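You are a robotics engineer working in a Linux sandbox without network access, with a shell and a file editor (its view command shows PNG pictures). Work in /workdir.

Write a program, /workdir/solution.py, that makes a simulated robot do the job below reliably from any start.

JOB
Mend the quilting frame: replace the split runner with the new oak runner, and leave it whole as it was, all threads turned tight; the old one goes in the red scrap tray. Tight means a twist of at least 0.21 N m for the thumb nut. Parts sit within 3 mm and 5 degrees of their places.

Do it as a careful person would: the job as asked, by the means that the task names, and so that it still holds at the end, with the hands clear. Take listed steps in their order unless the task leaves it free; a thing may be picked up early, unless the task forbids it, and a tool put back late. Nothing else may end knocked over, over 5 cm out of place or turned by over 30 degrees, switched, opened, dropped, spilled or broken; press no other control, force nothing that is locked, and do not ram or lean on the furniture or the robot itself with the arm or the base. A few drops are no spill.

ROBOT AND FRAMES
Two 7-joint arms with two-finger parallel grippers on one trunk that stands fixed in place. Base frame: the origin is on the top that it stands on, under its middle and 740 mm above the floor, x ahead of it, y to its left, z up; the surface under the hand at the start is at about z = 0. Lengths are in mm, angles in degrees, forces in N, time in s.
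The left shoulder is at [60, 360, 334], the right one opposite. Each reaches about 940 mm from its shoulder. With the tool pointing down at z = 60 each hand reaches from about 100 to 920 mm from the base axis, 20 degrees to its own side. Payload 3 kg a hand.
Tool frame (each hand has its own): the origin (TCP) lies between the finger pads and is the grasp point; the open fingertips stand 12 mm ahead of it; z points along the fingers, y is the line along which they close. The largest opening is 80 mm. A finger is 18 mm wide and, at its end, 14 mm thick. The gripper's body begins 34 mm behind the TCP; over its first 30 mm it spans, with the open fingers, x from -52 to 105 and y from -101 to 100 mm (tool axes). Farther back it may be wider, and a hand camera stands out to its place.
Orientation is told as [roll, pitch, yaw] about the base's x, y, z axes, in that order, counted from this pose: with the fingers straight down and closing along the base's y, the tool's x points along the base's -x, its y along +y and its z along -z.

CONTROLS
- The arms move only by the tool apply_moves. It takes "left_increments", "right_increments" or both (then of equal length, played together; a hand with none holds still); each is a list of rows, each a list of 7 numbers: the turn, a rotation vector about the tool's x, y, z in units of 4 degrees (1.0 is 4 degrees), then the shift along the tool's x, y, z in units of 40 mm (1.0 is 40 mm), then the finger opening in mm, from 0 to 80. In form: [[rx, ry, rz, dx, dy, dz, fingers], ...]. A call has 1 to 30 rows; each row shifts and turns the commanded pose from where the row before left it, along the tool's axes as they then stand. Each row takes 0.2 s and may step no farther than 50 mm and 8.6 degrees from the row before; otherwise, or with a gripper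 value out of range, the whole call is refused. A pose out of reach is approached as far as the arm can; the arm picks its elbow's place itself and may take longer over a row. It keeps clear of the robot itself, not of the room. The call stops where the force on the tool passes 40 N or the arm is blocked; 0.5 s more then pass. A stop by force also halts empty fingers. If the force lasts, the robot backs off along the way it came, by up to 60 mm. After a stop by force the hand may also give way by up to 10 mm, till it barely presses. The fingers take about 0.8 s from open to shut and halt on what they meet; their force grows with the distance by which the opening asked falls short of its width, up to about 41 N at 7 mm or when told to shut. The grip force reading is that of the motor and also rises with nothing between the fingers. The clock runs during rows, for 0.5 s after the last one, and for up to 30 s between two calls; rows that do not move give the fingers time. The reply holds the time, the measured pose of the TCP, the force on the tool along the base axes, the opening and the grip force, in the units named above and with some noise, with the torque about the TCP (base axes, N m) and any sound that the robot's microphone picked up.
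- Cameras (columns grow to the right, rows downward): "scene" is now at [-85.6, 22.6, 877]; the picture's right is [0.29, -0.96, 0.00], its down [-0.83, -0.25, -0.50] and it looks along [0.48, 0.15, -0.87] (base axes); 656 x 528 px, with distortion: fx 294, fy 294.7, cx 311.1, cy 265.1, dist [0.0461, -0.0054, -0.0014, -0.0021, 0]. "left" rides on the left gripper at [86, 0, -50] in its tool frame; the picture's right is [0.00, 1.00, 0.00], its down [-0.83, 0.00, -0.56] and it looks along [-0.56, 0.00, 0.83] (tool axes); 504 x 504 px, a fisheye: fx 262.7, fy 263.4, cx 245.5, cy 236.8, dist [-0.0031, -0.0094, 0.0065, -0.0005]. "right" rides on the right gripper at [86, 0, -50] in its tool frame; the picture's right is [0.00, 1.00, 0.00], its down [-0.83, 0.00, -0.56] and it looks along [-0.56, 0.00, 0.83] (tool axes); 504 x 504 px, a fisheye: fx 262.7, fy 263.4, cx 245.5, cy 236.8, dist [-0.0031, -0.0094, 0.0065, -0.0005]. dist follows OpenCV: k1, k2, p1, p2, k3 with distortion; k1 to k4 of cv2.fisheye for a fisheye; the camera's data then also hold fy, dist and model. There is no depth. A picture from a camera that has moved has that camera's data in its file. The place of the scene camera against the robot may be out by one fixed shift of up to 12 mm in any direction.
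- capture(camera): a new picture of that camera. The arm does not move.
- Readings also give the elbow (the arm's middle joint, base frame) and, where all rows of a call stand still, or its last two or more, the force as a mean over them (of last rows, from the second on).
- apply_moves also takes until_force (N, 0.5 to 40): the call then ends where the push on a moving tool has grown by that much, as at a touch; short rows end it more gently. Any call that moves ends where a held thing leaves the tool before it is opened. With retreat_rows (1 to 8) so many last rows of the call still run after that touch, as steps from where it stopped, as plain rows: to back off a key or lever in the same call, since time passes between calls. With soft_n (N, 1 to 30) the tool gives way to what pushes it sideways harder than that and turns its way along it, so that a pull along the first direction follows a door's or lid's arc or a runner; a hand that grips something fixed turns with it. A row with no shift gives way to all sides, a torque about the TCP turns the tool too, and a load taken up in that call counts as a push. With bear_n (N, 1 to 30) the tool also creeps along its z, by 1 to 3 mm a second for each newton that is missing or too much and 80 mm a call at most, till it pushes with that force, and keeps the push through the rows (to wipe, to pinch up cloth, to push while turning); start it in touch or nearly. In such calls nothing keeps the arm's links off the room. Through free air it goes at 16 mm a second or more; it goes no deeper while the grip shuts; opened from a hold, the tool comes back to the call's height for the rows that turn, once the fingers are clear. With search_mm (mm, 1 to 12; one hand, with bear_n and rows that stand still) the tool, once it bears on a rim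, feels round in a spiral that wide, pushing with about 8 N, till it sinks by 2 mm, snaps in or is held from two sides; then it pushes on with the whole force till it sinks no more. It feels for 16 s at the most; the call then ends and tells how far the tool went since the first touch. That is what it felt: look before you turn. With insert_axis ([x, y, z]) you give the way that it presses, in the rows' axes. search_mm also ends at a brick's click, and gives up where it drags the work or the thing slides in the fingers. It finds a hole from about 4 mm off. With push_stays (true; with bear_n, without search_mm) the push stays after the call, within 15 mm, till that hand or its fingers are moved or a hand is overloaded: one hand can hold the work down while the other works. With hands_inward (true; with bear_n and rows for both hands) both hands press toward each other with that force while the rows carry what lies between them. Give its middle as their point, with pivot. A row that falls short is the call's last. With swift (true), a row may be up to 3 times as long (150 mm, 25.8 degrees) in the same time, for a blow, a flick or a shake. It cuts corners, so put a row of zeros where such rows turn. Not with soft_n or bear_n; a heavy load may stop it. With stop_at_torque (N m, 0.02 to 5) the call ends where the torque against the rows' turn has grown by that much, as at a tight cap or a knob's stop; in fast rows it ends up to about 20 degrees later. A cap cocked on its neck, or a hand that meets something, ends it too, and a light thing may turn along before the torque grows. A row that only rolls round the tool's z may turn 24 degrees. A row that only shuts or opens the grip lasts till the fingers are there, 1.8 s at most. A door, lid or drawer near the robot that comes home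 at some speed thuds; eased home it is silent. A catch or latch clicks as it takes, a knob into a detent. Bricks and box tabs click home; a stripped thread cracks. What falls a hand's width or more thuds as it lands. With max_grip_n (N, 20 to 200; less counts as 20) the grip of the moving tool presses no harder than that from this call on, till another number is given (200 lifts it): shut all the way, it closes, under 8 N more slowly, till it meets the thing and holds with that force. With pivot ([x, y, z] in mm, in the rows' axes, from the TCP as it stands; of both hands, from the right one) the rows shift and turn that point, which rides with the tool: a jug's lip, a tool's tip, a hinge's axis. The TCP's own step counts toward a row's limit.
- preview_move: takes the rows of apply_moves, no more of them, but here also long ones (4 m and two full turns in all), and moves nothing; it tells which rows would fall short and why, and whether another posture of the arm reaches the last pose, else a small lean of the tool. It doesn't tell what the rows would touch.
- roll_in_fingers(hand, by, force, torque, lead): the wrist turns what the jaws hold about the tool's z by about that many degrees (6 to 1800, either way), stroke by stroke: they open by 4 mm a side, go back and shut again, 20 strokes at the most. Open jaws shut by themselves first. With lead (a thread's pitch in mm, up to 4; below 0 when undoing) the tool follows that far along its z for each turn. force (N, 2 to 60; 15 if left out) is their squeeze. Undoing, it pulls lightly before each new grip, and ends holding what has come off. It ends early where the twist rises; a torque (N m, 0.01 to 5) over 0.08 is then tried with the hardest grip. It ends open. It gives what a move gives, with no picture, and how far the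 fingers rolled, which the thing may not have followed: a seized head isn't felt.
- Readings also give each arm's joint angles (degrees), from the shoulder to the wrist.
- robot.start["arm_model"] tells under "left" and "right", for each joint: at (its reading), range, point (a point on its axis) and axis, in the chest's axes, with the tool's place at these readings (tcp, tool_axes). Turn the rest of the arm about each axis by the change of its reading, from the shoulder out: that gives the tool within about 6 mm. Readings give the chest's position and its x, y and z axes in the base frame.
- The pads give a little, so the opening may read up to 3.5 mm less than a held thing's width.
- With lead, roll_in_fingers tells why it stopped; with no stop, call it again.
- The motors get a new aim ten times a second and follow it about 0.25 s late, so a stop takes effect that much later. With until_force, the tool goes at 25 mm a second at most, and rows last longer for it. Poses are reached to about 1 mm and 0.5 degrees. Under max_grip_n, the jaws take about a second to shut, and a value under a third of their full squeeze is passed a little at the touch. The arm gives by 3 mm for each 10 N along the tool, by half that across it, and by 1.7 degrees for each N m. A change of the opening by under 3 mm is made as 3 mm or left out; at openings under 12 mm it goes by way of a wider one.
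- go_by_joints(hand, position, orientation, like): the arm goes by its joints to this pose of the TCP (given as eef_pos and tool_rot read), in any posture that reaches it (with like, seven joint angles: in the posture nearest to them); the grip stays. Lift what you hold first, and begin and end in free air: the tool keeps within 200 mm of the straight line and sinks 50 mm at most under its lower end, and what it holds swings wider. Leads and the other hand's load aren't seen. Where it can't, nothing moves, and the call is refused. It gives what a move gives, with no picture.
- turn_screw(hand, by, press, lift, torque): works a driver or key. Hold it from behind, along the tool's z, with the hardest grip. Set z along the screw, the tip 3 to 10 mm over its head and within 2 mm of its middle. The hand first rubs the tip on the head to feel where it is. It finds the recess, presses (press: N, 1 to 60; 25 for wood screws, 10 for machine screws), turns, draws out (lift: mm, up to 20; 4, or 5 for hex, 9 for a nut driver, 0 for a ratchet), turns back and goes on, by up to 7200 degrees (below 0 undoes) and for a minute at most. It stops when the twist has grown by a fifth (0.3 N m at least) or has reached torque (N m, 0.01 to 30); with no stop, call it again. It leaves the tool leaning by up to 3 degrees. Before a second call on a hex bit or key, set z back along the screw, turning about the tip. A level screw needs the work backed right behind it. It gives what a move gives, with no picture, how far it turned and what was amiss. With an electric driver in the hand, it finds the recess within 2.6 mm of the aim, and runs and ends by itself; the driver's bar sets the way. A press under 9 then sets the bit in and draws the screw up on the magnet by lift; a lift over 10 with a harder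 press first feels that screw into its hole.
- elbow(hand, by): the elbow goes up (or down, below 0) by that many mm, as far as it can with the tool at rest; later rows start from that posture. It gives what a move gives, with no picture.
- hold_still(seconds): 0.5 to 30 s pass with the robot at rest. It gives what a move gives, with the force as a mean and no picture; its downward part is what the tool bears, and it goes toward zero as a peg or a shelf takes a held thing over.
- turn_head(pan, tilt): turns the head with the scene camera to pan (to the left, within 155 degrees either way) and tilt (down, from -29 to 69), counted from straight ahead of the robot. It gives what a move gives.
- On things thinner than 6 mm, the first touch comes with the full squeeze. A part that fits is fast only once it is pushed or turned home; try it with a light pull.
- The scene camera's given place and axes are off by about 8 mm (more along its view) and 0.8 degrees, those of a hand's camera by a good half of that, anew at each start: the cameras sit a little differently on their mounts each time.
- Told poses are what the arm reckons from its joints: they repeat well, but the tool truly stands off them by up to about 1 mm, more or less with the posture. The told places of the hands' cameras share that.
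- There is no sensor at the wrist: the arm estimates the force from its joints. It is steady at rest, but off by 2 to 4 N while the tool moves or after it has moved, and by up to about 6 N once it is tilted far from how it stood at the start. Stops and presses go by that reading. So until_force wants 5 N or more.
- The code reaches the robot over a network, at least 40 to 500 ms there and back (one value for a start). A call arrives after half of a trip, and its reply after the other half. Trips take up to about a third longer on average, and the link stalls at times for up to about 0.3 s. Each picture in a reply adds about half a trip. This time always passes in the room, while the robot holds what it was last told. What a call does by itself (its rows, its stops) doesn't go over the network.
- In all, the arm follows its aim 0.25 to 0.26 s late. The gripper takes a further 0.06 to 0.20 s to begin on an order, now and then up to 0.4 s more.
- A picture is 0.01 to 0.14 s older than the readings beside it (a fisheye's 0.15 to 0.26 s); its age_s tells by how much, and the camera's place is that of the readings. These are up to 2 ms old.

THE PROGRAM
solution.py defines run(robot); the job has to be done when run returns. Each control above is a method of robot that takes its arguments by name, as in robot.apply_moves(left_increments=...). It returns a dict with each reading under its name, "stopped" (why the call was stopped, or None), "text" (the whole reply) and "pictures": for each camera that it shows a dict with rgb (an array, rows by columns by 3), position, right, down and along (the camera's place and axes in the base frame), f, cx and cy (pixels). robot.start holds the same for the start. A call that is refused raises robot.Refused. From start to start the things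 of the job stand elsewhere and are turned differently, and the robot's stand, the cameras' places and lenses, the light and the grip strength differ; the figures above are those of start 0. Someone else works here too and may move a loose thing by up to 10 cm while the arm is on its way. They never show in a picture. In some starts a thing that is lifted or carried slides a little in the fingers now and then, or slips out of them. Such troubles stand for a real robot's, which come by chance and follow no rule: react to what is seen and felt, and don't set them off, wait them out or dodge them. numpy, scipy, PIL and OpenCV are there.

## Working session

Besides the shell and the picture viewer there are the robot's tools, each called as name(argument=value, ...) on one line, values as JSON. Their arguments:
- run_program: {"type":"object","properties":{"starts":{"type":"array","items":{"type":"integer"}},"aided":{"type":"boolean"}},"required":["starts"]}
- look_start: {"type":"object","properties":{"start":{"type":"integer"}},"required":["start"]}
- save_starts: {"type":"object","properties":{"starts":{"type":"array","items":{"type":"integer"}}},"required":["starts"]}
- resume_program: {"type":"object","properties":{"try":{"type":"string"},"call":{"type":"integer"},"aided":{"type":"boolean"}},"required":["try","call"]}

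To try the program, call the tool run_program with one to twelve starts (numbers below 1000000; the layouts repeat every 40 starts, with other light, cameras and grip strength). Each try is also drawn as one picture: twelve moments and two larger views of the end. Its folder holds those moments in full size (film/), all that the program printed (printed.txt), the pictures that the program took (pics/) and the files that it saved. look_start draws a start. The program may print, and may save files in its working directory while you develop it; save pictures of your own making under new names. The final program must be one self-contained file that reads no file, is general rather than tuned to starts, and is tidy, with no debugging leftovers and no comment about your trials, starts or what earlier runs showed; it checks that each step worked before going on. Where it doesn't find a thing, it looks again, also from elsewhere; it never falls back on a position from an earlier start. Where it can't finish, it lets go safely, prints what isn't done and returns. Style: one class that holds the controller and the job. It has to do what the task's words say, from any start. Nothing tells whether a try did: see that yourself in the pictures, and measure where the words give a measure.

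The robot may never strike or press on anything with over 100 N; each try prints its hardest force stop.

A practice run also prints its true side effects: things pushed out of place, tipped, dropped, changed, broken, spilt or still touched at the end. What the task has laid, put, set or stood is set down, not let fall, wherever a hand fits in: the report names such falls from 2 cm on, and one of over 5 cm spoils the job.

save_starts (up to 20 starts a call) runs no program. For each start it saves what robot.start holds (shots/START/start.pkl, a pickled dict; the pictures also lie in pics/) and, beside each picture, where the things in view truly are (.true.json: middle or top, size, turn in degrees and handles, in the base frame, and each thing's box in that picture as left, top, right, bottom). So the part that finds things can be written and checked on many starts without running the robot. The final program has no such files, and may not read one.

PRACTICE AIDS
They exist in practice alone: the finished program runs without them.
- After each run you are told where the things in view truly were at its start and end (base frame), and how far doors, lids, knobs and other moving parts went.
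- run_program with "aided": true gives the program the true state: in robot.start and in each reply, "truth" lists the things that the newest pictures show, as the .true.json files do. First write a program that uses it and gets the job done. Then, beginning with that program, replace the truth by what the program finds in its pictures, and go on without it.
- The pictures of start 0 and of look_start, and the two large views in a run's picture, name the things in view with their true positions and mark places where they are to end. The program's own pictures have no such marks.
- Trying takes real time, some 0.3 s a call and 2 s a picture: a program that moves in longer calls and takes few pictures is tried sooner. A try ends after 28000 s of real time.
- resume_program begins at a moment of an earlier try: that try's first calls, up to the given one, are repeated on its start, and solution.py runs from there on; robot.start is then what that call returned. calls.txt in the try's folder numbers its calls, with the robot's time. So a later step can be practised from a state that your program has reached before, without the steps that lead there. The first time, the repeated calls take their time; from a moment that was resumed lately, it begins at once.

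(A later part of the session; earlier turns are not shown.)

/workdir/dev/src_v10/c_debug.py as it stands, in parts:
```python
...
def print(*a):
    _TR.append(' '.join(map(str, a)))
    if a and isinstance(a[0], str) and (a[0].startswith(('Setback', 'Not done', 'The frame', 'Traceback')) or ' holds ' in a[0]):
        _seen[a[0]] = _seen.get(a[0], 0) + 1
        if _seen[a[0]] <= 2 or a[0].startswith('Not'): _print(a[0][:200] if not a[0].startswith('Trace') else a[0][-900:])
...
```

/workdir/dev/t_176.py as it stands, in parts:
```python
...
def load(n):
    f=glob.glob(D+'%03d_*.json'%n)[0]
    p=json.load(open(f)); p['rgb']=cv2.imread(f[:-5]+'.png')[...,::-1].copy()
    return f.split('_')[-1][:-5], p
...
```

View /workdir/dev/ends029.png

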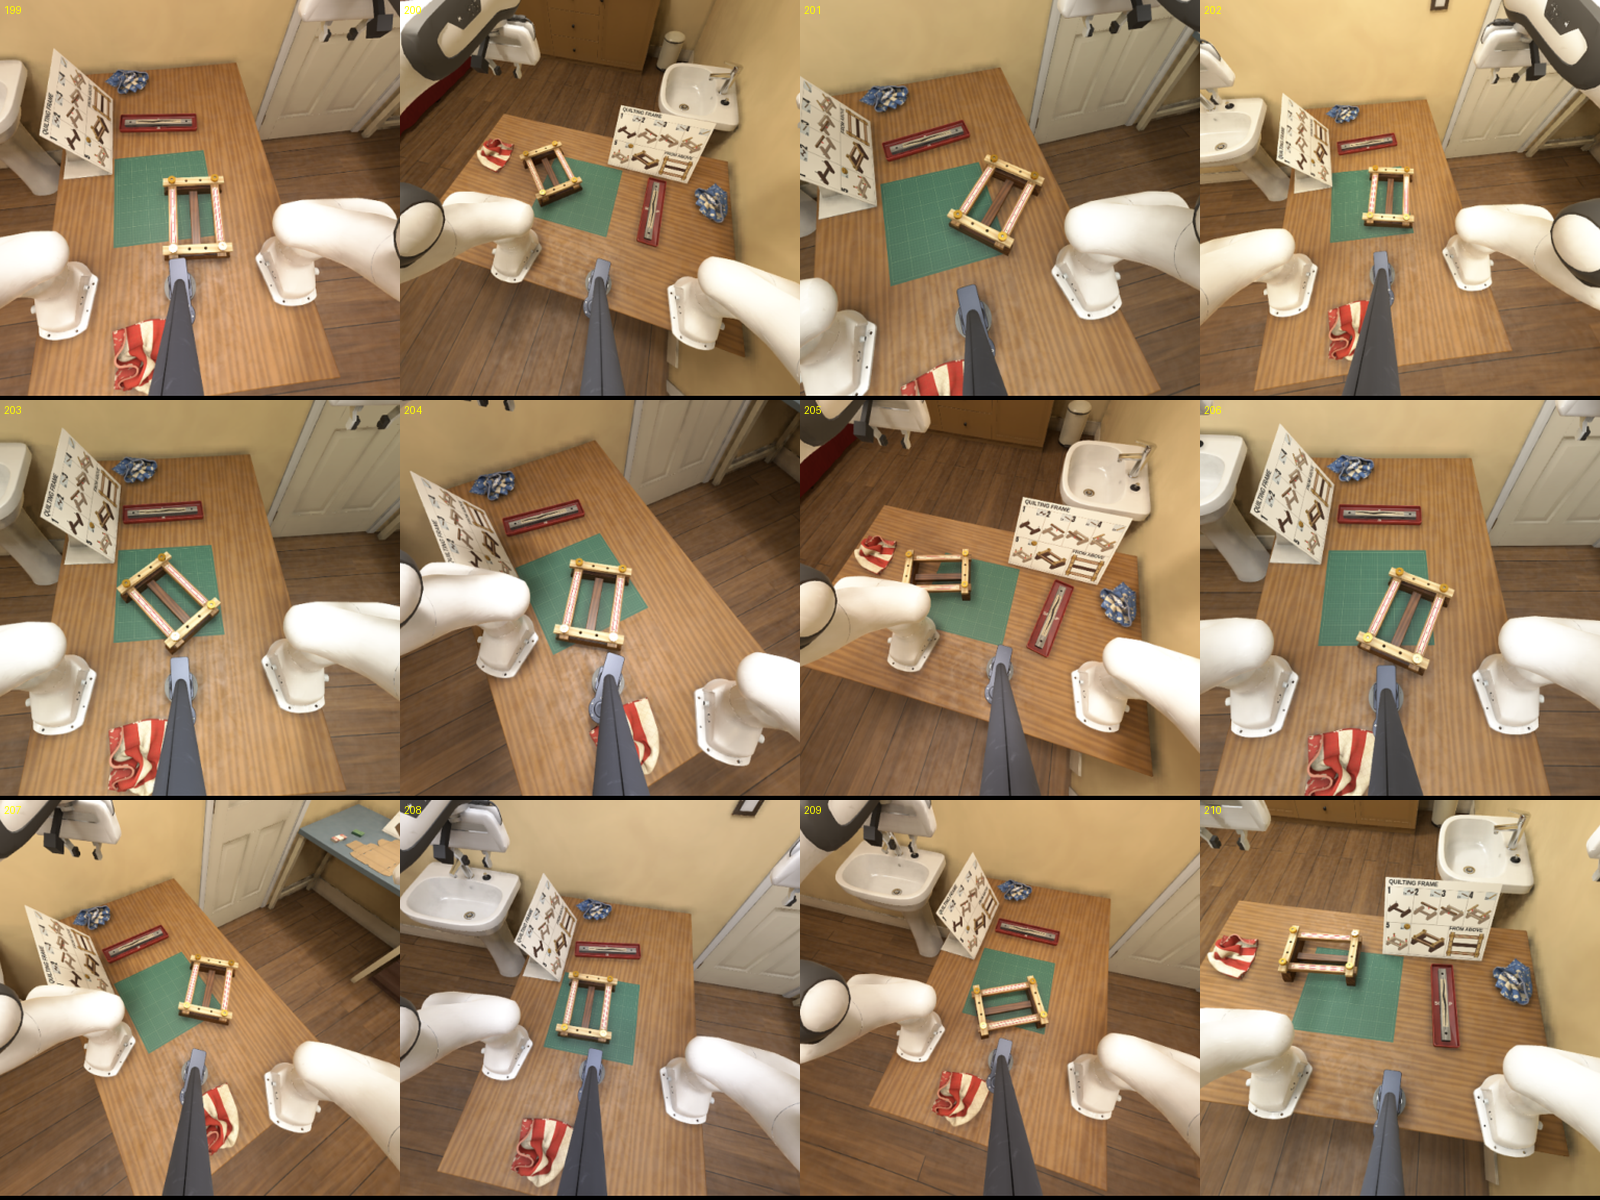

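run_program(starts=[211,212,213,214,215,216,217,218,219,220,221,222])

```text
start 211: the program ran to its end; ended at 1552 s after 850 calls; force stops 0; side effects: none; picture: runs/031_start211/film.png
truly, at the start (base frame, mm): frame stand middle [240.0, -109.0, 48.0], turned -54.0 degrees; oak runner middle [303.0, -63.0, 59.0], turned -54.0 degrees; oak runner middle [572.0, -1.0, 9.0], turned 82.0 degrees; frame stretcher middle [166.0, -8.0, 75.0], turned 36.0 degrees; frame stretcher middle [314.0, -210.0, 75.0], turned 36.0 degrees; thumb nut middle [103.0, -54.0, 90.0], turned -54.0 degrees; thumb nut middle [229.0, 38.0, 90.0], turned -54.0 degrees; thumb nut middle [251.0, -256.0, 90.0], turned -54.0 degrees; thumb nut middle [377.0, -164.0, 90.0], turned -54.0 degrees; split runner middle [177.0, -155.0, 59.0], turned -54.0 degrees; scrap tray top [707.0, 21.0, 4.0], turned 6.0 degrees; red scrap tray middle [707.0, 21.0, 11.0], turned 6.0 degrees; quilting frame leaflet middle [650.0, 342.0, 133.0], turned 0.0 degrees
truly, at the end (base frame, mm): frame stand middle [239.0, -108.0, 48.0], turned -54.0 degrees; oak runner middle [302.0, -62.0, 59.0], turned -54.0 degrees; oak runner middle [176.0, -155.0, 59.0], turned 126.0 degrees; frame stretcher middle [165.0, -7.0, 75.0], turned 36.0 degrees; frame stretcher middle [313.0, -209.0, 75.0], turned 37.0 degrees; thumb nut middle [102.0, -54.0, 90.0], turned 68.0 degrees; thumb nut middle [228.0, 39.0, 90.0], turned 15.0 degrees; thumb nut middle [250.0, -255.0, 90.0], turned 92.0 degrees; thumb nut middle [376.0, -162.0, 90.0], turned 51.0 degrees; split runner middle [706.0, 21.0, 13.0], turned -84.0 degrees; scrap tray top [707.0, 21.0, 4.0], turned 6.0 degrees
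thumb nut 1 holds 0.29 N m
thumb nut 2 holds 0.39 N m
thumb nut 3 holds 0.29 N m
thumb nut 4 holds 0.31 N m
The frame is mended.

start 212: the program ran to its end; ended at 1788 s after 902 calls; force stops 0; side effects: none; picture: runs/031_start212/film.png
truly, at the start (base frame, mm): frame stand middle [266.0, -59.0, 48.0], turned 35.0 degrees; oak runner middle [221.0, 5.0, 59.0], turned 35.0 degrees; oak runner middle [596.0, 9.0, 9.0], turned 96.0 degrees; frame stretcher middle [163.0, -130.0, 75.0], turned 125.0 degrees; frame stretcher middle [369.0, 12.0, 75.0], turned 125.0 degrees; thumb nut middle [207.0, -194.0, 90.0], turned 35.0 degrees; thumb nut middle [119.0, -66.0, 90.0], turned 35.0 degrees; thumb nut middle [413.0, -52.0, 90.0], turned 35.0 degrees; thumb nut middle [324.0, 76.0, 90.0], turned 35.0 degrees; split runner middle [310.0, -123.0, 59.0], turned 35.0 degrees; scrap tray top [704.0, 27.0, 4.0], turned -1.0 degrees; quilting frame leaflet middle [655.0, 330.0, 133.0], turned 4.0 degrees; red scrap tray middle [704.0, 27.0, 11.0], turned -1.0 degrees
truly, at the end (base frame, mm): frame stand middle [263.0, -62.0, 48.0], turned 34.0 degrees; oak runner middle [220.0, 3.0, 59.0], turned 34.0 degrees; oak runner middle [307.0, -126.0, 59.0], turned 34.0 degrees; frame stretcher middle [160.0, -131.0, 75.0], turned 124.0 degrees; frame stretcher middle [367.0, 8.0, 75.0], turned 124.0 degrees; thumb nut middle [203.0, -196.0, 90.0], turned 156.0 degrees; thumb nut middle [116.0, -67.0, 90.0], turned -151.0 degrees; thumb nut middle [410.0, -57.0, 90.0], turned -179.0 degrees; thumb nut middle [323.0, 73.0, 90.0], turned 85.0 degrees; split runner middle [703.0, 27.0, 13.0], turned 89.0 degrees; scrap tray top [704.0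, 27.0, 4.0], turned -1.0 degrees
thumb nut 1 holds 0.34 N m
thumb nut 2 holds 0.33 N m
thumb nut 3 holds 0.29 N m
Setback: thumb nut 4 slipped out of the fingers.
thumb nut 4 holds 0.32 N m
The frame is mended.

start 213: the program ran to its end; ended at 1452 s after 900 calls; force stops 1, the hardest at 40 N; side effects: none; picture: runs/031_start213/film.png
truly, at the start (base frame, mm): frame stand middle [317.0, -82.0, 48.0], turned 16.0 degrees; oak runner middle [296.0, -7.0, 59.0], turned 16.0 degrees; oak runner middle [581.0, 18.0, 9.0], turned 95.0 degrees; frame stretcher middle [197.0, -116.0, 75.0], turned 106.0 degrees; frame stretcher middle [438.0, -47.0, 75.0], turned 106.0 degrees; thumb nut middle [219.0, -191.0, 90.0], turned 16.0 degrees; thumb nut middle [176.0, -41.0, 90.0], turned 16.0 degrees; thumb nut middle [459.0, -122.0, 90.0], turned 16.0 degrees; thumb nut middle [416.0, 28.0, 90.0], turned 16.0 degrees; split runner middle [339.0, -157.0, 59.0], turned 16.0 degrees; scrap tray top [700.0, 26.0, 4.0], turned -8.0 degrees; quilting frame leaflet middle [662.0, 319.0, 133.0], turned 0.0 degrees; red scrap tray middle [700.0, 26.0, 11.0], turned -8.0 degrees; blue doll quilt middle [988.0, 148.0, 22.0], its own corners [[986.0, 59.0, 3.0], [923.0, 177.0, 3.0], [1006.0, 267.0, 9.0], [976.0, 141.0, 72.0]], 27% lying open
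truly, at the end (base frame, mm): frame stand middle [317.0, -81.0, 48.0], turned 16.0 degrees; oak runner middle [295.0, -6.0, 59.0], turned 16.0 degrees; oak runner middle [338.0, -155.0, 59.0], turned 16.0 degrees; frame stretcher middle [196.0, -115.0, 75.0], turned 106.0 degrees; frame stretcher middle [436.0, -46.0, 75.0], turned 106.0 degrees; thumb nut middle [218.0, -190.0, 90.0], turned 64.0 degrees; thumb nut middle [175.0, -40.0, 90.0], turned 111.0 degrees; thumb nut middle [458.0, -122.0, 90.0], turned -159.0 degrees; thumb nut middle [416.0, 28.0, 90.0], turned 67.0 degrees; split runner middle [698.0, 27.0, 13.0], turned 83.0 degrees; scrap tray top [701.0, 25.0, 4.0], turned -7.0 degrees
Setback: new runner slipped out of the fingers.
thumb nut 1 holds 0.30 N m
thumb nut 2 holds 0.38 N m
thumb nut 3 holds 0.30 N m
thumb nut 4 holds 0.36 N m
The frame is mended.

start 214: the program ran to its end; ended at 1315 s after 748 calls; force stops 0; side effects: none; picture: runs/031_start214/film.png
truly, at the start (base frame, mm): frame stand middle [333.0, -44.0, 48.0], turned -71.0 degrees; oak runner middle [407.0, -19.0, 59.0], turned -71.0 degrees; oak runner middle [568.0, 29.0, 9.0], turned 89.0 degrees; frame stretcher middle [293.0, 75.0, 75.0], turned 19.0 degrees; frame stretcher middle [373.0, -162.0, 75.0], turned 19.0 degrees; thumb nut middle [219.0, 50.0, 90.0], turned -71.0 degrees; thumb nut middle [367.0, 100.0, 90.0], turned -71.0 degrees; thumb nut middle [299.0, -187.0, 90.0], turned -71.0 degrees; thumb nut middle [447.0, -137.0, 90.0], turned -71.0 degrees; split runner middle [259.0, -69.0, 59.0], turned -71.0 degrees; scrap tray top [696.0, 22.0, 4.0], turned 8.0 degrees; quilting frame leaflet middle [671.0, 320.0, 133.0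], turned 2.0 degrees; red scrap tray middle [696.0, 22.0, 11.0], turned 8.0 degrees
truly, at the end (base frame, mm): frame stand middle [331.0, -45.0, 48.0], turned -72.0 degrees; oak runner middle [406.0, -21.0, 59.0], turned -72.0 degrees; oak runner middle [258.0, -70.0, 59.0], turned 108.0 degrees; frame stretcher middle [293.0, 74.0, 75.0], turned 18.0 degrees; frame stretcher middle [370.0, -164.0, 75.0], turned 18.0 degrees; thumb nut middle [218.0, 50.0, 90.0], turned -75.0 degrees; thumb nut middle [367.0, 98.0, 90.0], turned -62.0 degrees; thumb nut middle [296.0, -188.0, 90.0], turned -26.0 degrees; thumb nut middle [444.0, -140.0, 90.0], turned 37.0 degrees; split runner middle [695.0, 23.0, 13.0], turned -82.0 degrees; scrap tray top [696.0, 22.0, 4.0], turned 8.0 degrees
thumb nut 1 holds 0.32 N m
thumb nut 2 holds 0.40 N m
thumb nut 3 holds 0.34 N m
thumb nut 4 holds 0.36 N m
The frame is mended.

start 215: the program ran to its end; ended at 2071 s after 546 calls; force stops 0; side effects: frame nut on the floor; picture: runs/031_start215/film.png
truly, at the start (base frame, mm): frame stand middle [320.0, -107.0, 48.0], turned 22.0 degrees; oak runner middle [291.0, -34.0, 59.0], turned 22.0 degrees; oak runner middle [577.0, 24.0, 9.0], turned 70.0 degrees; frame stretcher middle [204.0, -153.0, 75.0], turned 112.0 degrees; frame stretcher middle [436.0, -60.0, 75.0], turned 112.0 degrees; thumb nut middle [233.0, -225.0, 90.0], turned 22.0 degrees; thumb nut middle [175.0, -81.0, 90.0], turned 22.0 degrees; thumb nut middle [465.0, -133.0, 90.0], turned 22.0 degrees; thumb nut middle [407.0, 12.0, 90.0], turned 22.0 degrees; split runner middle [349.0, -179.0, 59.0], turned 22.0 degrees; scrap tray top [716.0, 21.0, 4.0], turned -2.0 degrees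; quilting frame leaflet middle [658.0, 323.0, 133.0], turned 3.0 degrees; red scrap tray middle [716.0, 21.0, 11.0], turned -2.0 degrees
truly, at the end (base frame, mm): frame stand middle [313.0, -13.0, 48.0], turned 22.0 degrees; oak runner middle [283.0, 59.0, 59.0], turned 22.0 degrees; oak runner middle [577.0, 24.0, 9.0], turned 70.0 degrees; frame stretcher middle [197.0, -61.0, 75.0], turned 112.0 degrees; frame stretcher middle [429.0, 34.0, 75.0], turned 112.0 degrees; thumb nut middle [533.0, 107.0, 8.0], turned 42.0 degrees; thumb nut middle [273.0, 207.0, 8.0], turned 176.0 degrees; thumb nut middle [672.0, -213.0, 8.0], turned 138.0 degrees; split runner middle [342.0, -86.0, 59.0], turned 22.0 degrees; scrap tray top [716.0, 21.0, 4.0], turned -2.0 degrees
Setback: thumb nut 1 slipped out of the fingers.
Setback: thumb nut 2 slipped out of the fingers.
Setback: thumb nut 2 was not found.
Setback: thumb nut 2 was not found.
Setback: thumb nut 2 was not found.
Not done: take thumb nut 2 off; take stretcher 1 off; take stretcher 2 off; put the split runner in the scrap tray; put new runner on; put stretcher 1 on; put stretcher 2 on; screw thumb nut 1 on tight; screw thumb nut 2 on tight; screw thumb nut 3 on tight; screw thumb nut 4 on tight; leave the frame where it stood.

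start 216: the program ran to its end; ended at 1641 s after 945 calls; force stops 1, the hardest at 40 N; side effects: none; picture: runs/031_start216/film.png
truly, at the start (base frame, mm): frame stand middle [253.0, -29.0, 48.0], turned 19.0 degrees; oak runner middle [227.0, 45.0, 59.0], turned 19.0 degrees; oak runner middle [478.0, 22.0, 9.0], turned 84.0 degrees; frame stretcher middle [135.0, -70.0, 75.0], turned 109.0 degrees; frame stretcher middle [371.0, 12.0, 75.0], turned 109.0 degrees; thumb nut middle [160.0, -144.0, 90.0], turned 19.0 degrees; thumb nut middle [109.0, 4.0, 90.0], turned 19.0 degrees; thumb nut middle [396.0, -62.0, 90.0], turned 19.0 degrees; thumb nut middle [345.0, 85.0, 90.0], turned 19.0 degrees; split runner middle [278.0, -103.0, 59.0], turned 19.0 degrees; scrap tray top [593.0, 31.0, 4.0], turned 4.0 degrees; quilting frame leaflet middle [580.0, 329.0, 133.0], turned 2.0 degrees; red scrap tray middle [593.0, 31.0, 11.0], turned 4.0 degrees
truly, at the end (base frame, mm): frame stand middle [250.0, -31.0, 48.0], turned 18.0 degrees; oak runner middle [226.0, 43.0, 59.0], turned 18.0 degrees; oak runner middle [274.0, -105.0, 59.0], turned 18.0 degrees; frame stretcher middle [131.0, -70.0, 75.0], turned 108.0 degrees; frame stretcher middle [370.0, 7.0, 75.0], turned 108.0 degrees; thumb nut middle [155.0, -144.0, 90.0], turned 17.0 degrees; thumb nut middle [107.0, 5.0, 90.0], turned 106.0 degrees; thumb nut middle [393.0, -67.0, 90.0], turned -177.0 degrees; thumb nut middle [345.0, 82.0, 90.0], turned -51.0 degrees; split runner middle [592.0, 33.0, 13.0], turned 94.0 degrees; scrap tray top [593.0, 31.0, 4.0], turned 4.0 degrees
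thumb nut 1 holds 0.32 N m
thumb nut 2 holds 0.41 N m
thumb nut 3 holds 0.42 N m
thumb nut 4 holds 0.30 N m
The frame is mended.

start 217: the program ran to its end; ended at 1648 s after 866 calls; force stops 0; side effects: none; picture: runs/031_start217/film.png
truly, at the start (base frame, mm): frame stand middle [303.0, 25.0, 48.0], turned -8.0 degrees; oak runner middle [314.0, 102.0, 59.0], turned -8.0 degrees; oak runner middle [394.0, 350.0, 9.0], turned 135.0 degrees; frame stretcher middle [179.0, 43.0, 75.0], turned 82.0 degrees; frame stretcher middle [427.0, 7.0, 75.0], turned 82.0 degrees; thumb nut middle [168.0, -35.0, 90.0], turned -8.0 degrees; thumb nut middle [190.0, 120.0, 90.0], turned -8.0 degrees; thumb nut middle [415.0, -70.0, 90.0], turned -8.0 degrees; thumb nut middle [438.0, 84.0, 90.0], turned -8.0 degrees; split runner middle [292.0, -52.0, 59.0], turned -8.0 degrees; scrap tray top [469.0, 442.0, 4.0], turned 42.0 degrees; red scrap tray middle [469.0, 442.0, 11.0], turned 42.0 degrees; quilting frame leaflet middle [248.0, 634.0, 133.0], turned 46.0 degrees; blue doll quilt middle [594.0, 732.0, 22.0], its own corners [[656.0, 669.0, 3.0], [528.0, 707.0, 3.0], [523.0, 829.0, 9.0], [590.0, 719.0, 72.0]], 27% lying open
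truly, at the end (base frame, mm): frame stand middle [302.0, 23.0, 48.0], turned -9.0 degrees; oak runner middle [314.0, 100.0, 59.0], turned -9.0 degrees; oak runner middle [290.0, -53.0, 59.0], turned -9.0 degrees; frame stretcher middle [179.0, 43.0, 75.0], turned 81.0 degrees; frame stretcher middle [425.0, 4.0, 75.0], turned 81.0 degrees; thumb nut middle [167.0, -34.0, 90.0], turned 59.0 degrees; thumb nut middle [191.0, 120.0, 90.0], turned 46.0 degrees; thumb nut middle [414.0, -73.0, 90.0], turned -124.0 degrees; thumb nut middle [438.0, 81.0, 90.0], turned -109.0 degrees; split runner middle [470.0, 442.0, 13.0], turned 132.0 degrees; scrap tray top [469.0, 442.0, 4.0], turned 42.0 degrees
thumb nut 1 holds 0.29 N m
thumb nut 2 holds 0.39 N m
thumb nut 3 holds 0.30 N m
thumb nut 4 holds 0.32 N m
The frame is mended.

start 218: the program ran to its end; ended at 2016 s after 1166 calls; force stops 0; side effects: none; picture: runs/031_start218/film.png
truly, at the start (base frame, mm): frame stand middle [407.0, 375.0, 48.0], turned -49.0 degrees; oak runner middle [466.0, 426.0, 59.0], turned -49.0 degrees; oak runner middle [356.0, -43.0, 9.0], turned -12.0 degrees; frame stretcher middle [325.0, 470.0, 75.0], turned 41.0 degrees; frame stretcher middle [489.0, 281.0, 75.0], turned 41.0 degrees; thumb nut middle [266.0, 418.0, 90.0], turned -49.0 degrees; thumb nut middle [384.0, 521.0, 90.0], turned -49.0 degrees; thumb nut middle [430.0, 230.0, 90.0], turned -49.0 degrees; thumb nut middle [548.0, 332.0, 90.0], turned -49.0 degrees; split runner middle [348.0, 324.0, 59.0], turned -49.0 degrees; scrap tray top [373.0, -167.0, 4.0], turned -91.0 degrees; quilting frame leaflet middle [673.0, -99.0, 133.0], turned -93.0 degrees; red scrap tray middle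 [373.0, -167.0, 11.0], turned -91.0 degrees; red doll quilt middle [474.0, 724.0, 19.0], its own corners [[468.0, 718.0, 3.0], [554.0, 779.0, 14.0], [522.0, 641.0, 30.0], [394.0, 636.0, 3.0]], 34% lying open
truly, at the end (base frame, mm): frame stand middle [402.0, 383.0, 48.0], turned -53.0 degrees; oak runner middle [373.0, -166.0, 13.0], turned 179.0 degrees; oak runner middle [465.0, 430.0, 59.0], turned -53.0 degrees; frame stretcher middle [328.0, 483.0, 75.0], turned 37.0 degrees; frame stretcher middle [477.0, 284.0, 75.0], turned 37.0 degrees; thumb nut middle [265.0, 437.0, 90.0], turned 121.0 degrees; thumb nut middle [390.0, 530.0, 90.0], turned 120.0 degrees; thumb nut middle [414.0, 236.0, 90.0], turned -134.0 degrees; thumb nut middle [540.0, 329.0, 90.0], turned 42.0 degrees; split runner middle [339.0, 336.0, 59.0], turned -53.0 degrees; scrap tray top [373.0, -167.0, 4.0], turned -91.0 degrees
thumb nut 1 holds 0.34 N m
thumb nut 2 holds 0.30 N m
thumb nut 3 holds 0.36 N m
thumb nut 4 holds 0.27 N m
The frame is mended.

start 219: the program ran to its end; ended at 2034 s after 1135 calls; force stops 0; side effects: none; picture: runs/031_start219/film.png
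truly, at the start (base frame, mm): frame stand middle [278.0, 79.0, 48.0], turned 52.0 degrees; oak runner middle [216.0, 127.0, 59.0], turned 52.0 degrees; oak runner middle [444.0, 299.0, 9.0], turned 137.0 degrees; frame stretcher middle [201.0, -19.0, 75.0], turned 142.0 degrees; frame stretcher middle [354.0, 178.0, 75.0], turned 142.0 degrees; thumb nut middle [262.0, -67.0, 90.0], turned 52.0 degrees; thumb nut middle [139.0, 29.0, 90.0], turned 52.0 degrees; thumb nut middle [416.0, 130.0, 90.0], turned 52.0 degrees; thumb nut middle [293.0, 226.0, 90.0], turned 52.0 degrees; split runner middle [339.0, 31.0, 59.0], turned 52.0 degrees; scrap tray top [511.0, 418.0, 4.0], turned 44.0 degrees; quilting frame leaflet middle [292.0, 605.0, 133.0], turned 44.0 degrees; red scrap tray middle [511.0, 418.0, 11.0], turned 44.0 degrees; blue doll quilt middle [629.0, 697.0, 22.0], its own corners [[691.0, 633.0, 3.0], [563.0, 672.0, 3.0], [558.0, 794.0, 9.0], [625.0, 684.0, 72.0]], 27% lying open
truly, at the end (base frame, mm): frame stand middle [278.0, 77.0, 48.0], turned 51.0 degrees; oak runner middle [217.0, 126.0, 59.0], turned 51.0 degrees; oak runner middle [338.0, 29.0, 59.0], turned 51.0 degrees; frame stretcher middle [199.0, -20.0, 75.0], turned 141.0 degrees; frame stretcher middle [355.0, 175.0, 75.0], turned 141.0 degrees; thumb nut middle [260.0, -69.0, 90.0], turned 77.0 degrees; thumb nut middle [139.0, 29.0, 90.0], turned -44.0 degrees; thumb nut middle [417.0, 126.0, 90.0], turned -89.0 degrees; thumb nut middle [295.0, 224.0, 90.0], turned -162.0 degrees; split runner middle [510.0, 416.0, 13.0], turned -46.0 degrees; scrap tray top [511.0, 418.0, 4.0], turned 44.0 degrees
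thumb nut 1 holds 0.32 N m
thumb nut 2 holds 0.39 N m
thumb nut 3 holds 0.30 N m
Setback: thumb nut 4 slipped out of the fingers.
thumb nut 4 holds 0.38 N m
The frame is mended.

start 220: the program ran to its end; ended at 1422 s after 894 calls; force stops 0; side effects: none; picture: runs/031_start220/film.png
truly, at the start (base frame, mm): frame stand middle [378.0, 375.0, 48.0], turned -57.0 degrees; oak runner middle [444.0, 417.0, 59.0], turned -57.0 degrees; oak runner middle [342.0, -28.0, 9.0], turned 1.0 degrees; frame stretcher middle [311.0, 480.0, 75.0], turned 33.0 degrees; frame stretcher middle [446.0, 270.0, 75.0], turned 33.0 degrees; thumb nut middle [245.0, 438.0, 90.0], turned -57.0 degrees; thumb nut middle [376.0, 522.0, 90.0], turned -57.0 degrees; thumb nut middle [381.0, 227.0, 90.0], turned -57.0 degrees; thumb nut middle [512.0, 312.0, 90.0], turned -57.0 degrees; split runner middle [313.0, 332.0, 59.0], turned -57.0 degrees; scrap tray top [388.0, -165.0, 4.0], turned -88.0 degrees; quilting frame leaflet middle [688.0, -112.0, 133.0], turned -90.0 degrees; red scrap tray middle [388.0, -165.0, 11.0], turned -88.0 degrees; red doll quilt middle [474.0, 724.0, 19.0], its own corners [[468.0, 718.0, 3.0], [554.0, 779.0, 14.0], [522.0, 641.0, 30.0], [394.0, 636.0, 3.0]], 34% lying open
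truly, at the end (base frame, mm): frame stand middle [379.0, 376.0, 48.0], turned -57.0 degrees; oak runner middle [445.0, 419.0, 59.0], turned -57.0 degrees; oak runner middle [314.0, 333.0, 59.0], turned 123.0 degrees; frame stretcher middle [311.0, 481.0, 75.0], turned 33.0 degrees; frame stretcher middle [448.0, 271.0, 75.0], turned 33.0 degrees; thumb nut middle [246.0, 438.0, 90.0], turned -28.0 degrees; thumb nut middle [376.0, 523.0, 90.0], turned -34.0 degrees; thumb nut middle [382.0, 229.0, 90.0], turned 174.0 degrees; thumb nut middle [513.0, 314.0, 90.0], turned -112.0 degrees; split runner middle [387.0, -163.0, 13.0], turned -178.0 degrees; scrap tray top [388.0, -165.0, 4.0], turned -88.0 degrees
Setback: stretcher 2 slipped out of the fingers.
thumb nut 1 holds 0.29 N m
thumb nut 2 holds 0.47 N m
thumb nut 3 holds 0.32 N m
thumb nut 4 holds 0.37 N m
The frame is mended.

start 221: the program ran to its end; ended at 2029 s after 1186 calls; force stops 0; side effects: none; picture: runs/031_start221/film.png
truly, at the start (base frame, mm): frame stand middle [248.0, 93.0, 48.0], turned 54.0 degrees; oak runner middle [185.0, 139.0, 59.0], turned 54.0 degrees; oak runner middle [437.0, 385.0, 9.0], turned 127.0 degrees; frame stretcher middle [174.0, -8.0, 75.0], turned 144.0 degrees; frame stretcher middle [322.0, 194.0, 75.0], turned 144.0 degrees; thumb nut middle [237.0, -54.0, 90.0], turned 54.0 degrees; thumb nut middle [111.0, 38.0, 90.0], turned 54.0 degrees; thumb nut middle [385.0, 148.0, 90.0], turned 54.0 degrees; thumb nut middle [259.0, 240.0, 90.0], turned 54.0 degrees; split runner middle [311.0, 47.0, 59.0], turned 54.0 degrees; scrap tray top [522.0, 482.0, 4.0], turned 35.0 degrees; quilting frame leaflet middle [272.0, 659.0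, 133.0], turned 44.0 degrees; red scrap tray middle [522.0, 482.0, 11.0], turned 35.0 degrees
truly, at the end (base frame, mm): frame stand middle [247.0, 94.0, 48.0], turned 53.0 degrees; oak runner middle [185.0, 141.0, 59.0], turned 53.0 degrees; oak runner middle [309.0, 47.0, 59.0], turned 53.0 degrees; frame stretcher middle [171.0, -5.0, 75.0], turned 143.0 degrees; frame stretcher middle [323.0, 193.0, 75.0], turned 143.0 degrees; thumb nut middle [233.0, -53.0, 90.0], turned -153.0 degrees; thumb nut middle [109.0, 42.0, 90.0], turned 35.0 degrees; thumb nut middle [384.0, 146.0, 90.0], turned 76.0 degrees; thumb nut middle [260.0, 241.0, 90.0], turned -99.0 degrees; split runner middle [521.0, 480.0, 13.0], turned -55.0 degrees; scrap tray top [522.0, 482.0, 4.0], turned 35.0 degrees
Setback: thumb nut 2 slipped out of the fingers.
Setback: thumb nut 3 slipped out of the fingers.
Setback: thumb nut 3 slipped out of the fingers.
Setback: thumb nut 4 slipped out of the fingers.
thumb nut 1 holds 0.34 N m
thumb nut 2 holds 0.26 N m
thumb nut 3 holds 0.35 N m
thumb nut 4 holds 0.39 N m
The frame is mended.

start 222: the program ran to its end; ended at 1392 s after 866 calls; force stops 0; side effects: none; picture: runs/031_start222/film.png
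truly, at the start (base frame, mm): frame stand middle [272.0, 13.0, 48.0], turned 5.0 degrees; oak runner middle [265.0, 91.0, 59.0], turned 5.0 degrees; oak runner middle [583.0, 15.0, 9.0], turned 91.0 degrees; frame stretcher middle [148.0, 2.0, 75.0], turned 95.0 degrees; frame stretcher middle [397.0, 25.0, 75.0], turned 95.0 degrees; thumb nut middle [155.0, -76.0, 90.0], turned 5.0 degrees; thumb nut middle [141.0, 79.0, 90.0], turned 5.0 degrees; thumb nut middle [404.0, -52.0, 90.0], turned 5.0 degrees; thumb nut middle [389.0, 103.0, 90.0], turned 5.0 degrees; split runner middle [280.0, -64.0, 59.0], turned 5.0 degrees; scrap tray top [693.0, 26.0, 4.0], turned 8.0 degrees; quilting frame leaflet middle [655.0, 327.0, 133.0], turned -3.0 degrees; red scrap tray middle [693.0, 26.0, 11.0], turned 8.0 degrees
truly, at the end (base frame, mm): frame stand middle [271.0, 13.0, 48.0], turned 4.0 degrees; oak runner middle [265.0, 91.0, 59.0], turned 4.0 degrees; oak runner middle [278.0, -64.0, 59.0], turned -176.0 degrees; frame stretcher middle [147.0, 4.0, 75.0], turned 94.0 degrees; frame stretcher middle [396.0, 23.0, 75.0], turned 94.0 degrees; thumb nut middle [152.0, -74.0, 90.0], turned 98.0 degrees; thumb nut middle [141.0, 82.0, 90.0], turned -47.0 degrees; thumb nut middle [402.0, -55.0, 90.0], turned 176.0 degrees; thumb nut middle [390.0, 100.0, 90.0], turned -29.0 degrees; split runner middle [692.0, 26.0, 13.0], turned 97.0 degrees; scrap tray top [693.0, 26.0, 4.0], turned 8.0 degrees
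Setback: stretcher 2 slipped out of the fingers.
thumb nut 1 holds 0.27 N m
thumb nut 2 holds 0.29 N m
thumb nut 3 holds 0.33 N m
thumb nut 4 holds 0.33 N m
The frame is mended.
```

```bash
cd /workdir/runs/031_start218; ls pics | head -60 | tr '\n' ' '; head -70 calls.txt | awk '{printf "%s %s %s | ", $1, $2, $4} END {print ""}'; cat /workdir/dev/rp.py; cat /workdir/dev/mont.py
```

```text
000_left.json 000_left.png 000_right.json 000_right.png 000_scene.json 000_scene.png 003_scene.json 003_scene.png 007_left.json 007_left.png 011_left.json 011_left.png 015_left.json 015_left.png 019_left.json 019_left.png 023_left.json 023_left.png 027_left.json 027_left.png 031_left.json 031_left.png 035_left.json 035_left.png 039_left.json 039_left.png 043_left.json 043_left.png 047_left.json 047_left.png 051_left.json 051_left.png 055_left.json 055_left.png 059_left.json 059_left.png 062_left.json 062_left.png 066_scene.json 066_scene.png 071_left.json 071_left.png 085_left.json 085_left.png 090_left.json 090_left.png 094_left.json 094_left.png 1017_left.json 1017_left.png 1021_left.json 1021_left.png 1025_left.json 1025_left.png 1043_left.json 1043_left.png 1048_left.json 1048_left.png 1051_left.json 1051_left.png 1 2.5 go_by_joints | 2 4.4 go_by_joints | 3 4.7 capture | 4 11.7 go_by_joints | 5 12.7 apply_moves | 6 13.0 capture | 7 17.7 go_by_joints | 8 18.7 apply_moves | 9 19.0 capture | 10 22.9 go_by_joints | 11 23.9 apply_moves | 12 24.2 capture | 13 28.6 go_by_joints | 14 29.6 apply_moves | 15 29.9 capture | 16 34.0 go_by_joints | 17 34.9 apply_moves | 18 35.2 capture | 19 44.4 go_by_joints | 20 45.4 apply_moves | 21 45.7 capture | 22 50.2 go_by_joints | 23 51.1 apply_moves | 24 51.5 capture | 25 55.7 go_by_joints | 26 56.7 apply_moves | 27 57.0 capture | 28 61.1 go_by_joints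 | 29 62.2 apply_moves | 30 62.5 capture | 31 66.1 go_by_joints | 32 67.1 apply_moves | 33 67.4 capture | 34 76.6 go_by_joints | 35 77.5 apply_moves | 36 77.8 capture | 37 82.1 go_by_joints | 38 83.0 apply_moves | 39 83.4 capture | 40 86.9 go_by_joints | 41 87.9 apply_moves | 42 88.2 capture | 43 92.1 go_by_joints | 44 93.0 apply_moves | 45 93.4 capture | 46 96.7 go_by_joints | 47 97.8 apply_moves | 48 98.0 capture | 49 104.5 go_by_joints | 50 104.7 capture | 51 118.5 go_by_joints | 52 120.1 apply_moves | 53 121.2 apply_moves | 54 121.5 capture | 55 123.5 apply_moves | 56 124.5 apply_moves | 57 125.5 apply_moves | 58 126.5 apply_moves | 59 129.2 apply_moves | 60 130.5 apply_moves | 61 133.9 apply_moves | 62 135.1 apply_moves | 63 136.7 apply_moves | 64 139.6 go_by_joints | 65 140.6 apply_moves | 66 140.8 capture | 67 142.6 go_by_joints | 68 143.7 apply_moves | 69 144.6 apply_moves | 70 145.0 capture | 
"""replay helpers: R = Run('008_start43'); R.view(55); R.mender(55)"""
import pickle, glob, numpy as np, cv2, types, sys
from types import SimpleNamespace
src = open('/workdir/dev/src/a_vision.py').read() + open('/workdir/dev/src/b_job.py').read()
ns = {}
exec(compile(src, 'sol', 'exec'), ns)
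globals().update({k: v for k, v in ns.items() if not k.startswith('__')})
np.set_printoptions(precision=2, suppress=True, linewidth=200)
def P(T): return 'None' if T is None else '(%.1f %.1f %.1f y%.1f)' % (*T[:3, 3], heading(T))
def F(r): return 'fit%s s%.2f n%.0f' % (P(r.pose), r.score, r.support)
class Run:
    def __init__(s, name):
        s.dir = '/workdir/runs/' + name
        s.log = pickle.load(open(s.dir + '/log.pkl', 'rb'))
        s.calls = s.log['calls']
    def captures(s, cam=None):
        return [i + 1 for i, c in enumerate(s.calls) if c[0] == 'capture' and (cam is None or c[1]['camera'] == cam)]
    def state(s, n):
        st = dict(s.log['start'])
        for c in s.calls[:n]: st.update(c[2])
        return st
    def pic(s, n):
        name, k, d, snap = s.calls[n - 1]
        p = dict(d['pictures'][k['camera']]); p['rgb'] = cv2.imdecode(p['rgb'], 1)
        return k['camera'], p
    def mender(s, n):
        """a FrameMender in the state of capture call n (1-based), and the view"""
        m = FrameMender(SimpleNamespace(start=s.log['start']))
        m.state = s.state(n)
        name, k, d, snap = s.calls[n - 1]
        m.stand = snap['stand']; m.correction = dict(snap['corr']); m.mount = dict(snap['mount'])
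        for t, v in zip(m.parts, snap['parts']):
            vars(t).update(v)
        cam, p = s.pic(n)
        view = view_of(p, m.correction[cam])
        m.calibrated = {h for h in HANDS if m.correction[h].any()}
        if s.log.get('maps'): m.maps = SimpleNamespace(**s.log['maps'])
        if cam != 'scene':
            view.hand = view.told @ np.linalg.inv(m.mount[cam])
            m.bias[cam] = np.linalg.inv(m.reading(cam)) @ view.hand
            view.blocks = [(hand_solids(m.state[cam + '_grip_width']), view.hand)]
            for t in m.parts:
                if t.grip is not None:
                    m.held[cam] = t
        view.name = cam
        return m, view
def draw(view, items=(), scale=2, crop=None):
    img = cv2.resize(view.lens['rgb'], None, fx=scale, fy=scale, interpolation=cv2.INTER_CUBIC)[..., ::-1].copy()
    cols = [(0, 255, 0), (255, 0, 255), (255, 255, 0), (0, 255, 255)]
    for (model, where), col in zip(items, cols):
        e = moved(where, seen_edges(view, model, where))
        for u, v in project(view, e[:, :3]):
            cv2.circle(img, (int(((u + .5) * scale - .5) * 16), int(((v + .5) * scale - .5) * 16)), 16, col, -1, cv2.LINE_AA, 4)
    if crop: img = img[crop[1] * scale:crop[3] * scale, crop[0] * scale:crop[2] * scale]
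    return img
def label(img, t):
    cv2.putText(img, str(t), (4, 16), cv2.FONT_HERSHEY_SIMPLEX, 0.55, (0, 0, 0), 3); cv2.putText(img, str(t), (4, 16), cv2.FONT_HERSHEY_SIMPLEX, 0.55, (255, 255, 255), 1); return img
def sheet(imgs, cols, path='/workdir/dev/out.png'):
    h = max(i.shape[0] for i in imgs); w = max(i.shape[1] for i in imgs)
    imgs = [np.pad(i, ((0, h - i.shape[0]), (0, w - i.shape[1]), (0, 0))) for i in imgs]
    while len(imgs) % cols: imgs.append(np.zeros_like(imgs[0]))
    cv2.imwrite(path, np.vstack([np.hstack(imgs[i:i + cols]) for i in range(0, len(imgs), cols)]))
ONE = lambda form: [(form, np.eye(4))]
import sys,cv2,numpy as np
def mont(ims,out,cols=3,scale=1):
    h=max(i.shape[0] for i in ims); w=max(i.shape[1] for i in ims)
    ims=[cv2.copyMakeBorder(i,0,h-i.shape[0],0,w-i.shape[1],cv2.BORDER_CONSTANT) for i in ims]
    while len(ims)%cols: ims.append(np.zeros_like(ims[0]))
    m=np.vstack([np.hstack(ims[i:i+cols]) for i in range(0,len(ims),cols)])
    if scale!=1: m=cv2.resize(m,None,fx=scale,fy=scale,interpolation=cv2.INTER_CUBIC if scale>1 else cv2.INTER_AREA)
    cv2.imwrite(out,m)
if __name__=='__main__':
    mont([cv2.imread(f) for f in sys.argv[4:]],sys.argv[1],int(sys.argv[2]),float(sys.argv[3]))
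```

View /workdir/runs/031_start218/film.png

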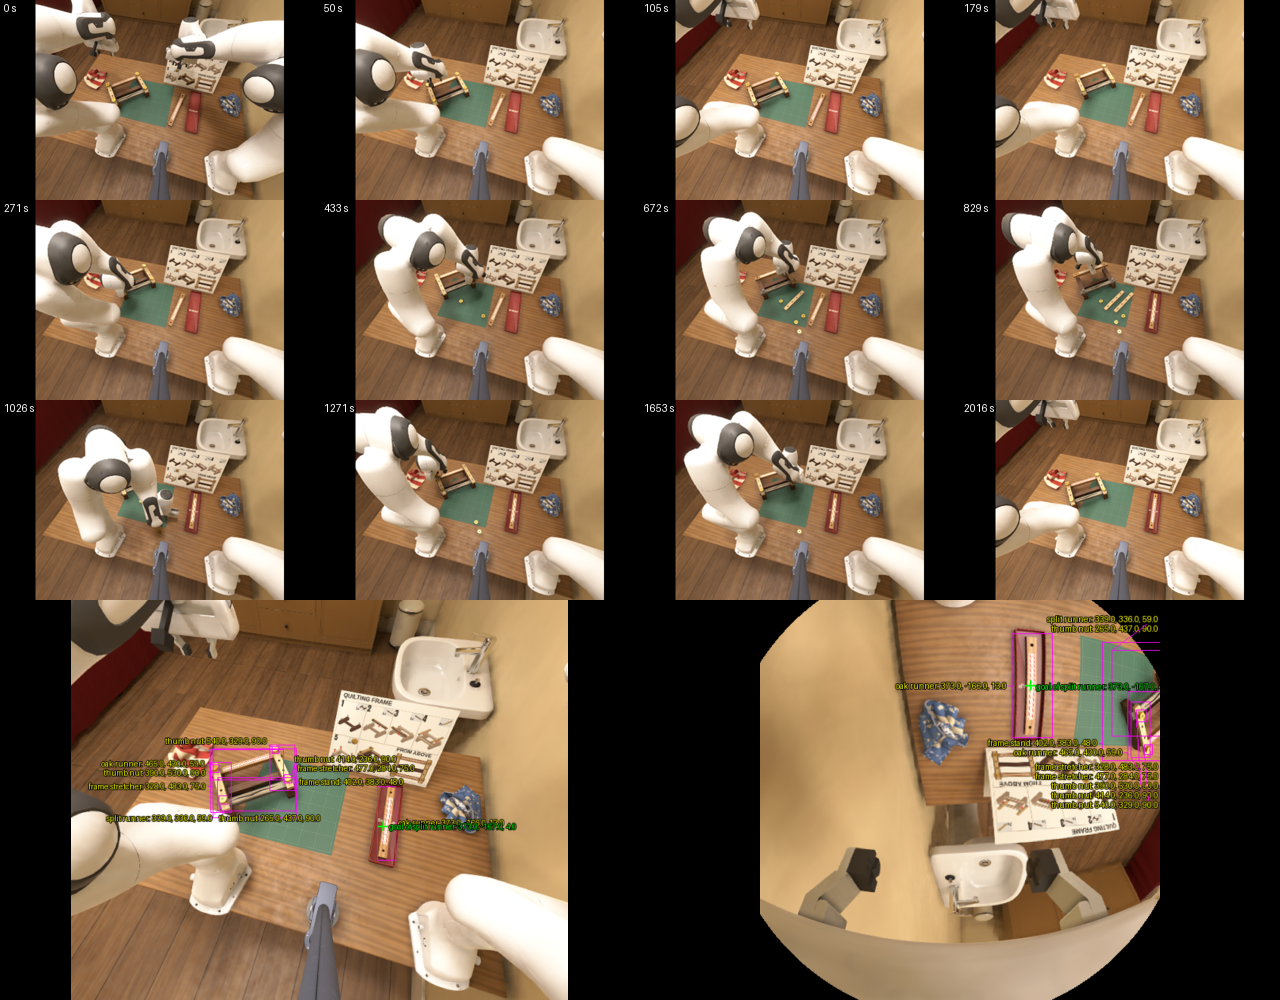

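```bash
cd /workdir/runs/031_start218; python /workdir/dev/mont.py /workdir/dev/m.png 5 0.62 pics/0{07,11,15,19,23,47,51,55,59,62}_left.png; cat pics/007_left.json; echo; cat pics/000_left.json; ls /workdir/shots | head -50 | tr '\n' ' '
```

```text
{"position": [422.6, 288.5, 279.9], "right": [-1.0, -0.0029, -0.0018], "down": [-0.0035, 0.8261, 0.5634], "along": [-0.0001, 0.5634, -0.8262], "f": 262.7, "cx": 245.5, "cy": 236.8, "fy": 263.4, "dist": [-0.0031, -0.0094, 0.0065, -0.0005], "model": "fisheye", "age_s": 0.178}
{"position": [368.7, 478.0, 395.5], "right": [0.0007, 1.0, 0.0009], "down": [0.8262, -0.0011, 0.5632], "along": [0.5632, 0.0003, -0.8263], "f": 262.7, "cx": 245.5, "cy": 236.8, "fy": 263.4, "dist": [-0.0031, -0.0094, 0.0065, -0.0005], "model": "fisheye", "age_s": 0.205}0 1 10 11 12 13 14 15 16 17 176 18 19 2 20 21 22 23 24 25 26 27 28 29 3 30 31 32 33 34 35 36 37 38 39 4 5 6 7 8 9 
```

View /workdir/dev/m.png

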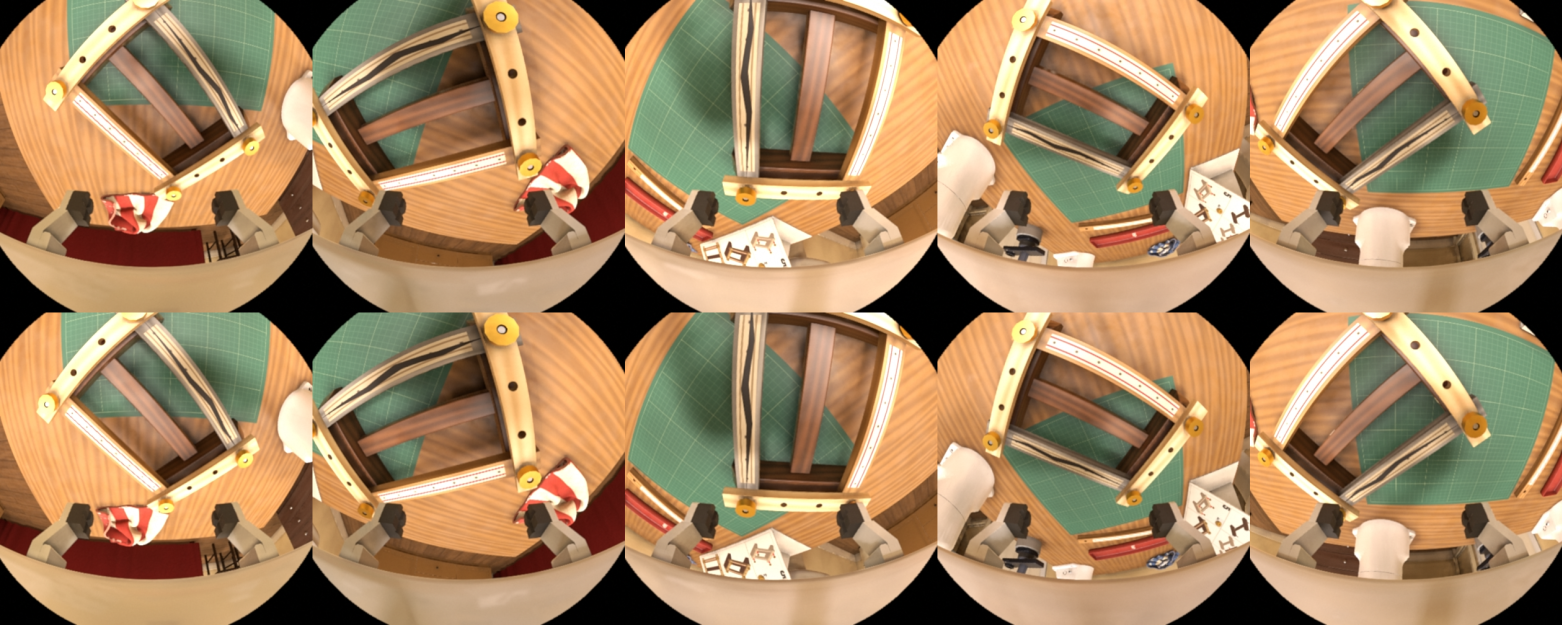

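```bash
cd /workdir/dev; cat truth.py | head -30; python - <<'EOF'
import json,glob
for s in (18,0,15):
    for f in glob.glob('/workdir/shots/%d/pics/*scene*.true.json'%s):
        d=json.load(open(f)); d=d['things'] if isinstance(d,dict) else d
        print(s,[(t['name'],t.get('centre'),t.get('yaw')) for t in d if t['name'] in('frame stand','split runner')])
EOF
ls -d /workdir/runs/*/ | sed 's/.*runs\///; s/_start.*//' | sort | uniq -c | tr '\n' ' '; nproc
```

```text
import json,glob,pickle,numpy as np
def things(s):
    out=[]
    for c in ['scene','left','right']:
        for t in json.load(open(f'/workdir/shots/{s}/pics/000_{c}.true.json'))['things']:
            key=(t['name'],tuple(t.get('centre',t.get('top'))))
            if key not in [k for k,_ in out]: out.append((key,t))
    return [t for _,t in out]
def start(s): return pickle.load(open(f'/workdir/shots/{s}/start.pkl','rb'))
18 [('frame stand', [407.0, 375.0, 48.0], -49.0), ('split runner', [348.0, 324.0, 59.0], -49.0)]
0 [('frame stand', [427.0, 360.0, 48.0], -137.0), ('split runner', [374.0, 417.0, 59.0], -137.0)]
15 [('frame stand', [320.0, -106.0, 48.0], 22.0), ('split runner', [349.0, -179.0, 59.0], 22.0)]
      1 002       1 004       1 005       1 006       3 007       6 008      12 009      12 010       1 011      12 012      12 013       3 014      12 015       6 016       1 017       1 018      12 019      12 020      12 021      12 022      12 023      12 025      12 026       1 027       1 028      12 029       1 030      12 031 2
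```

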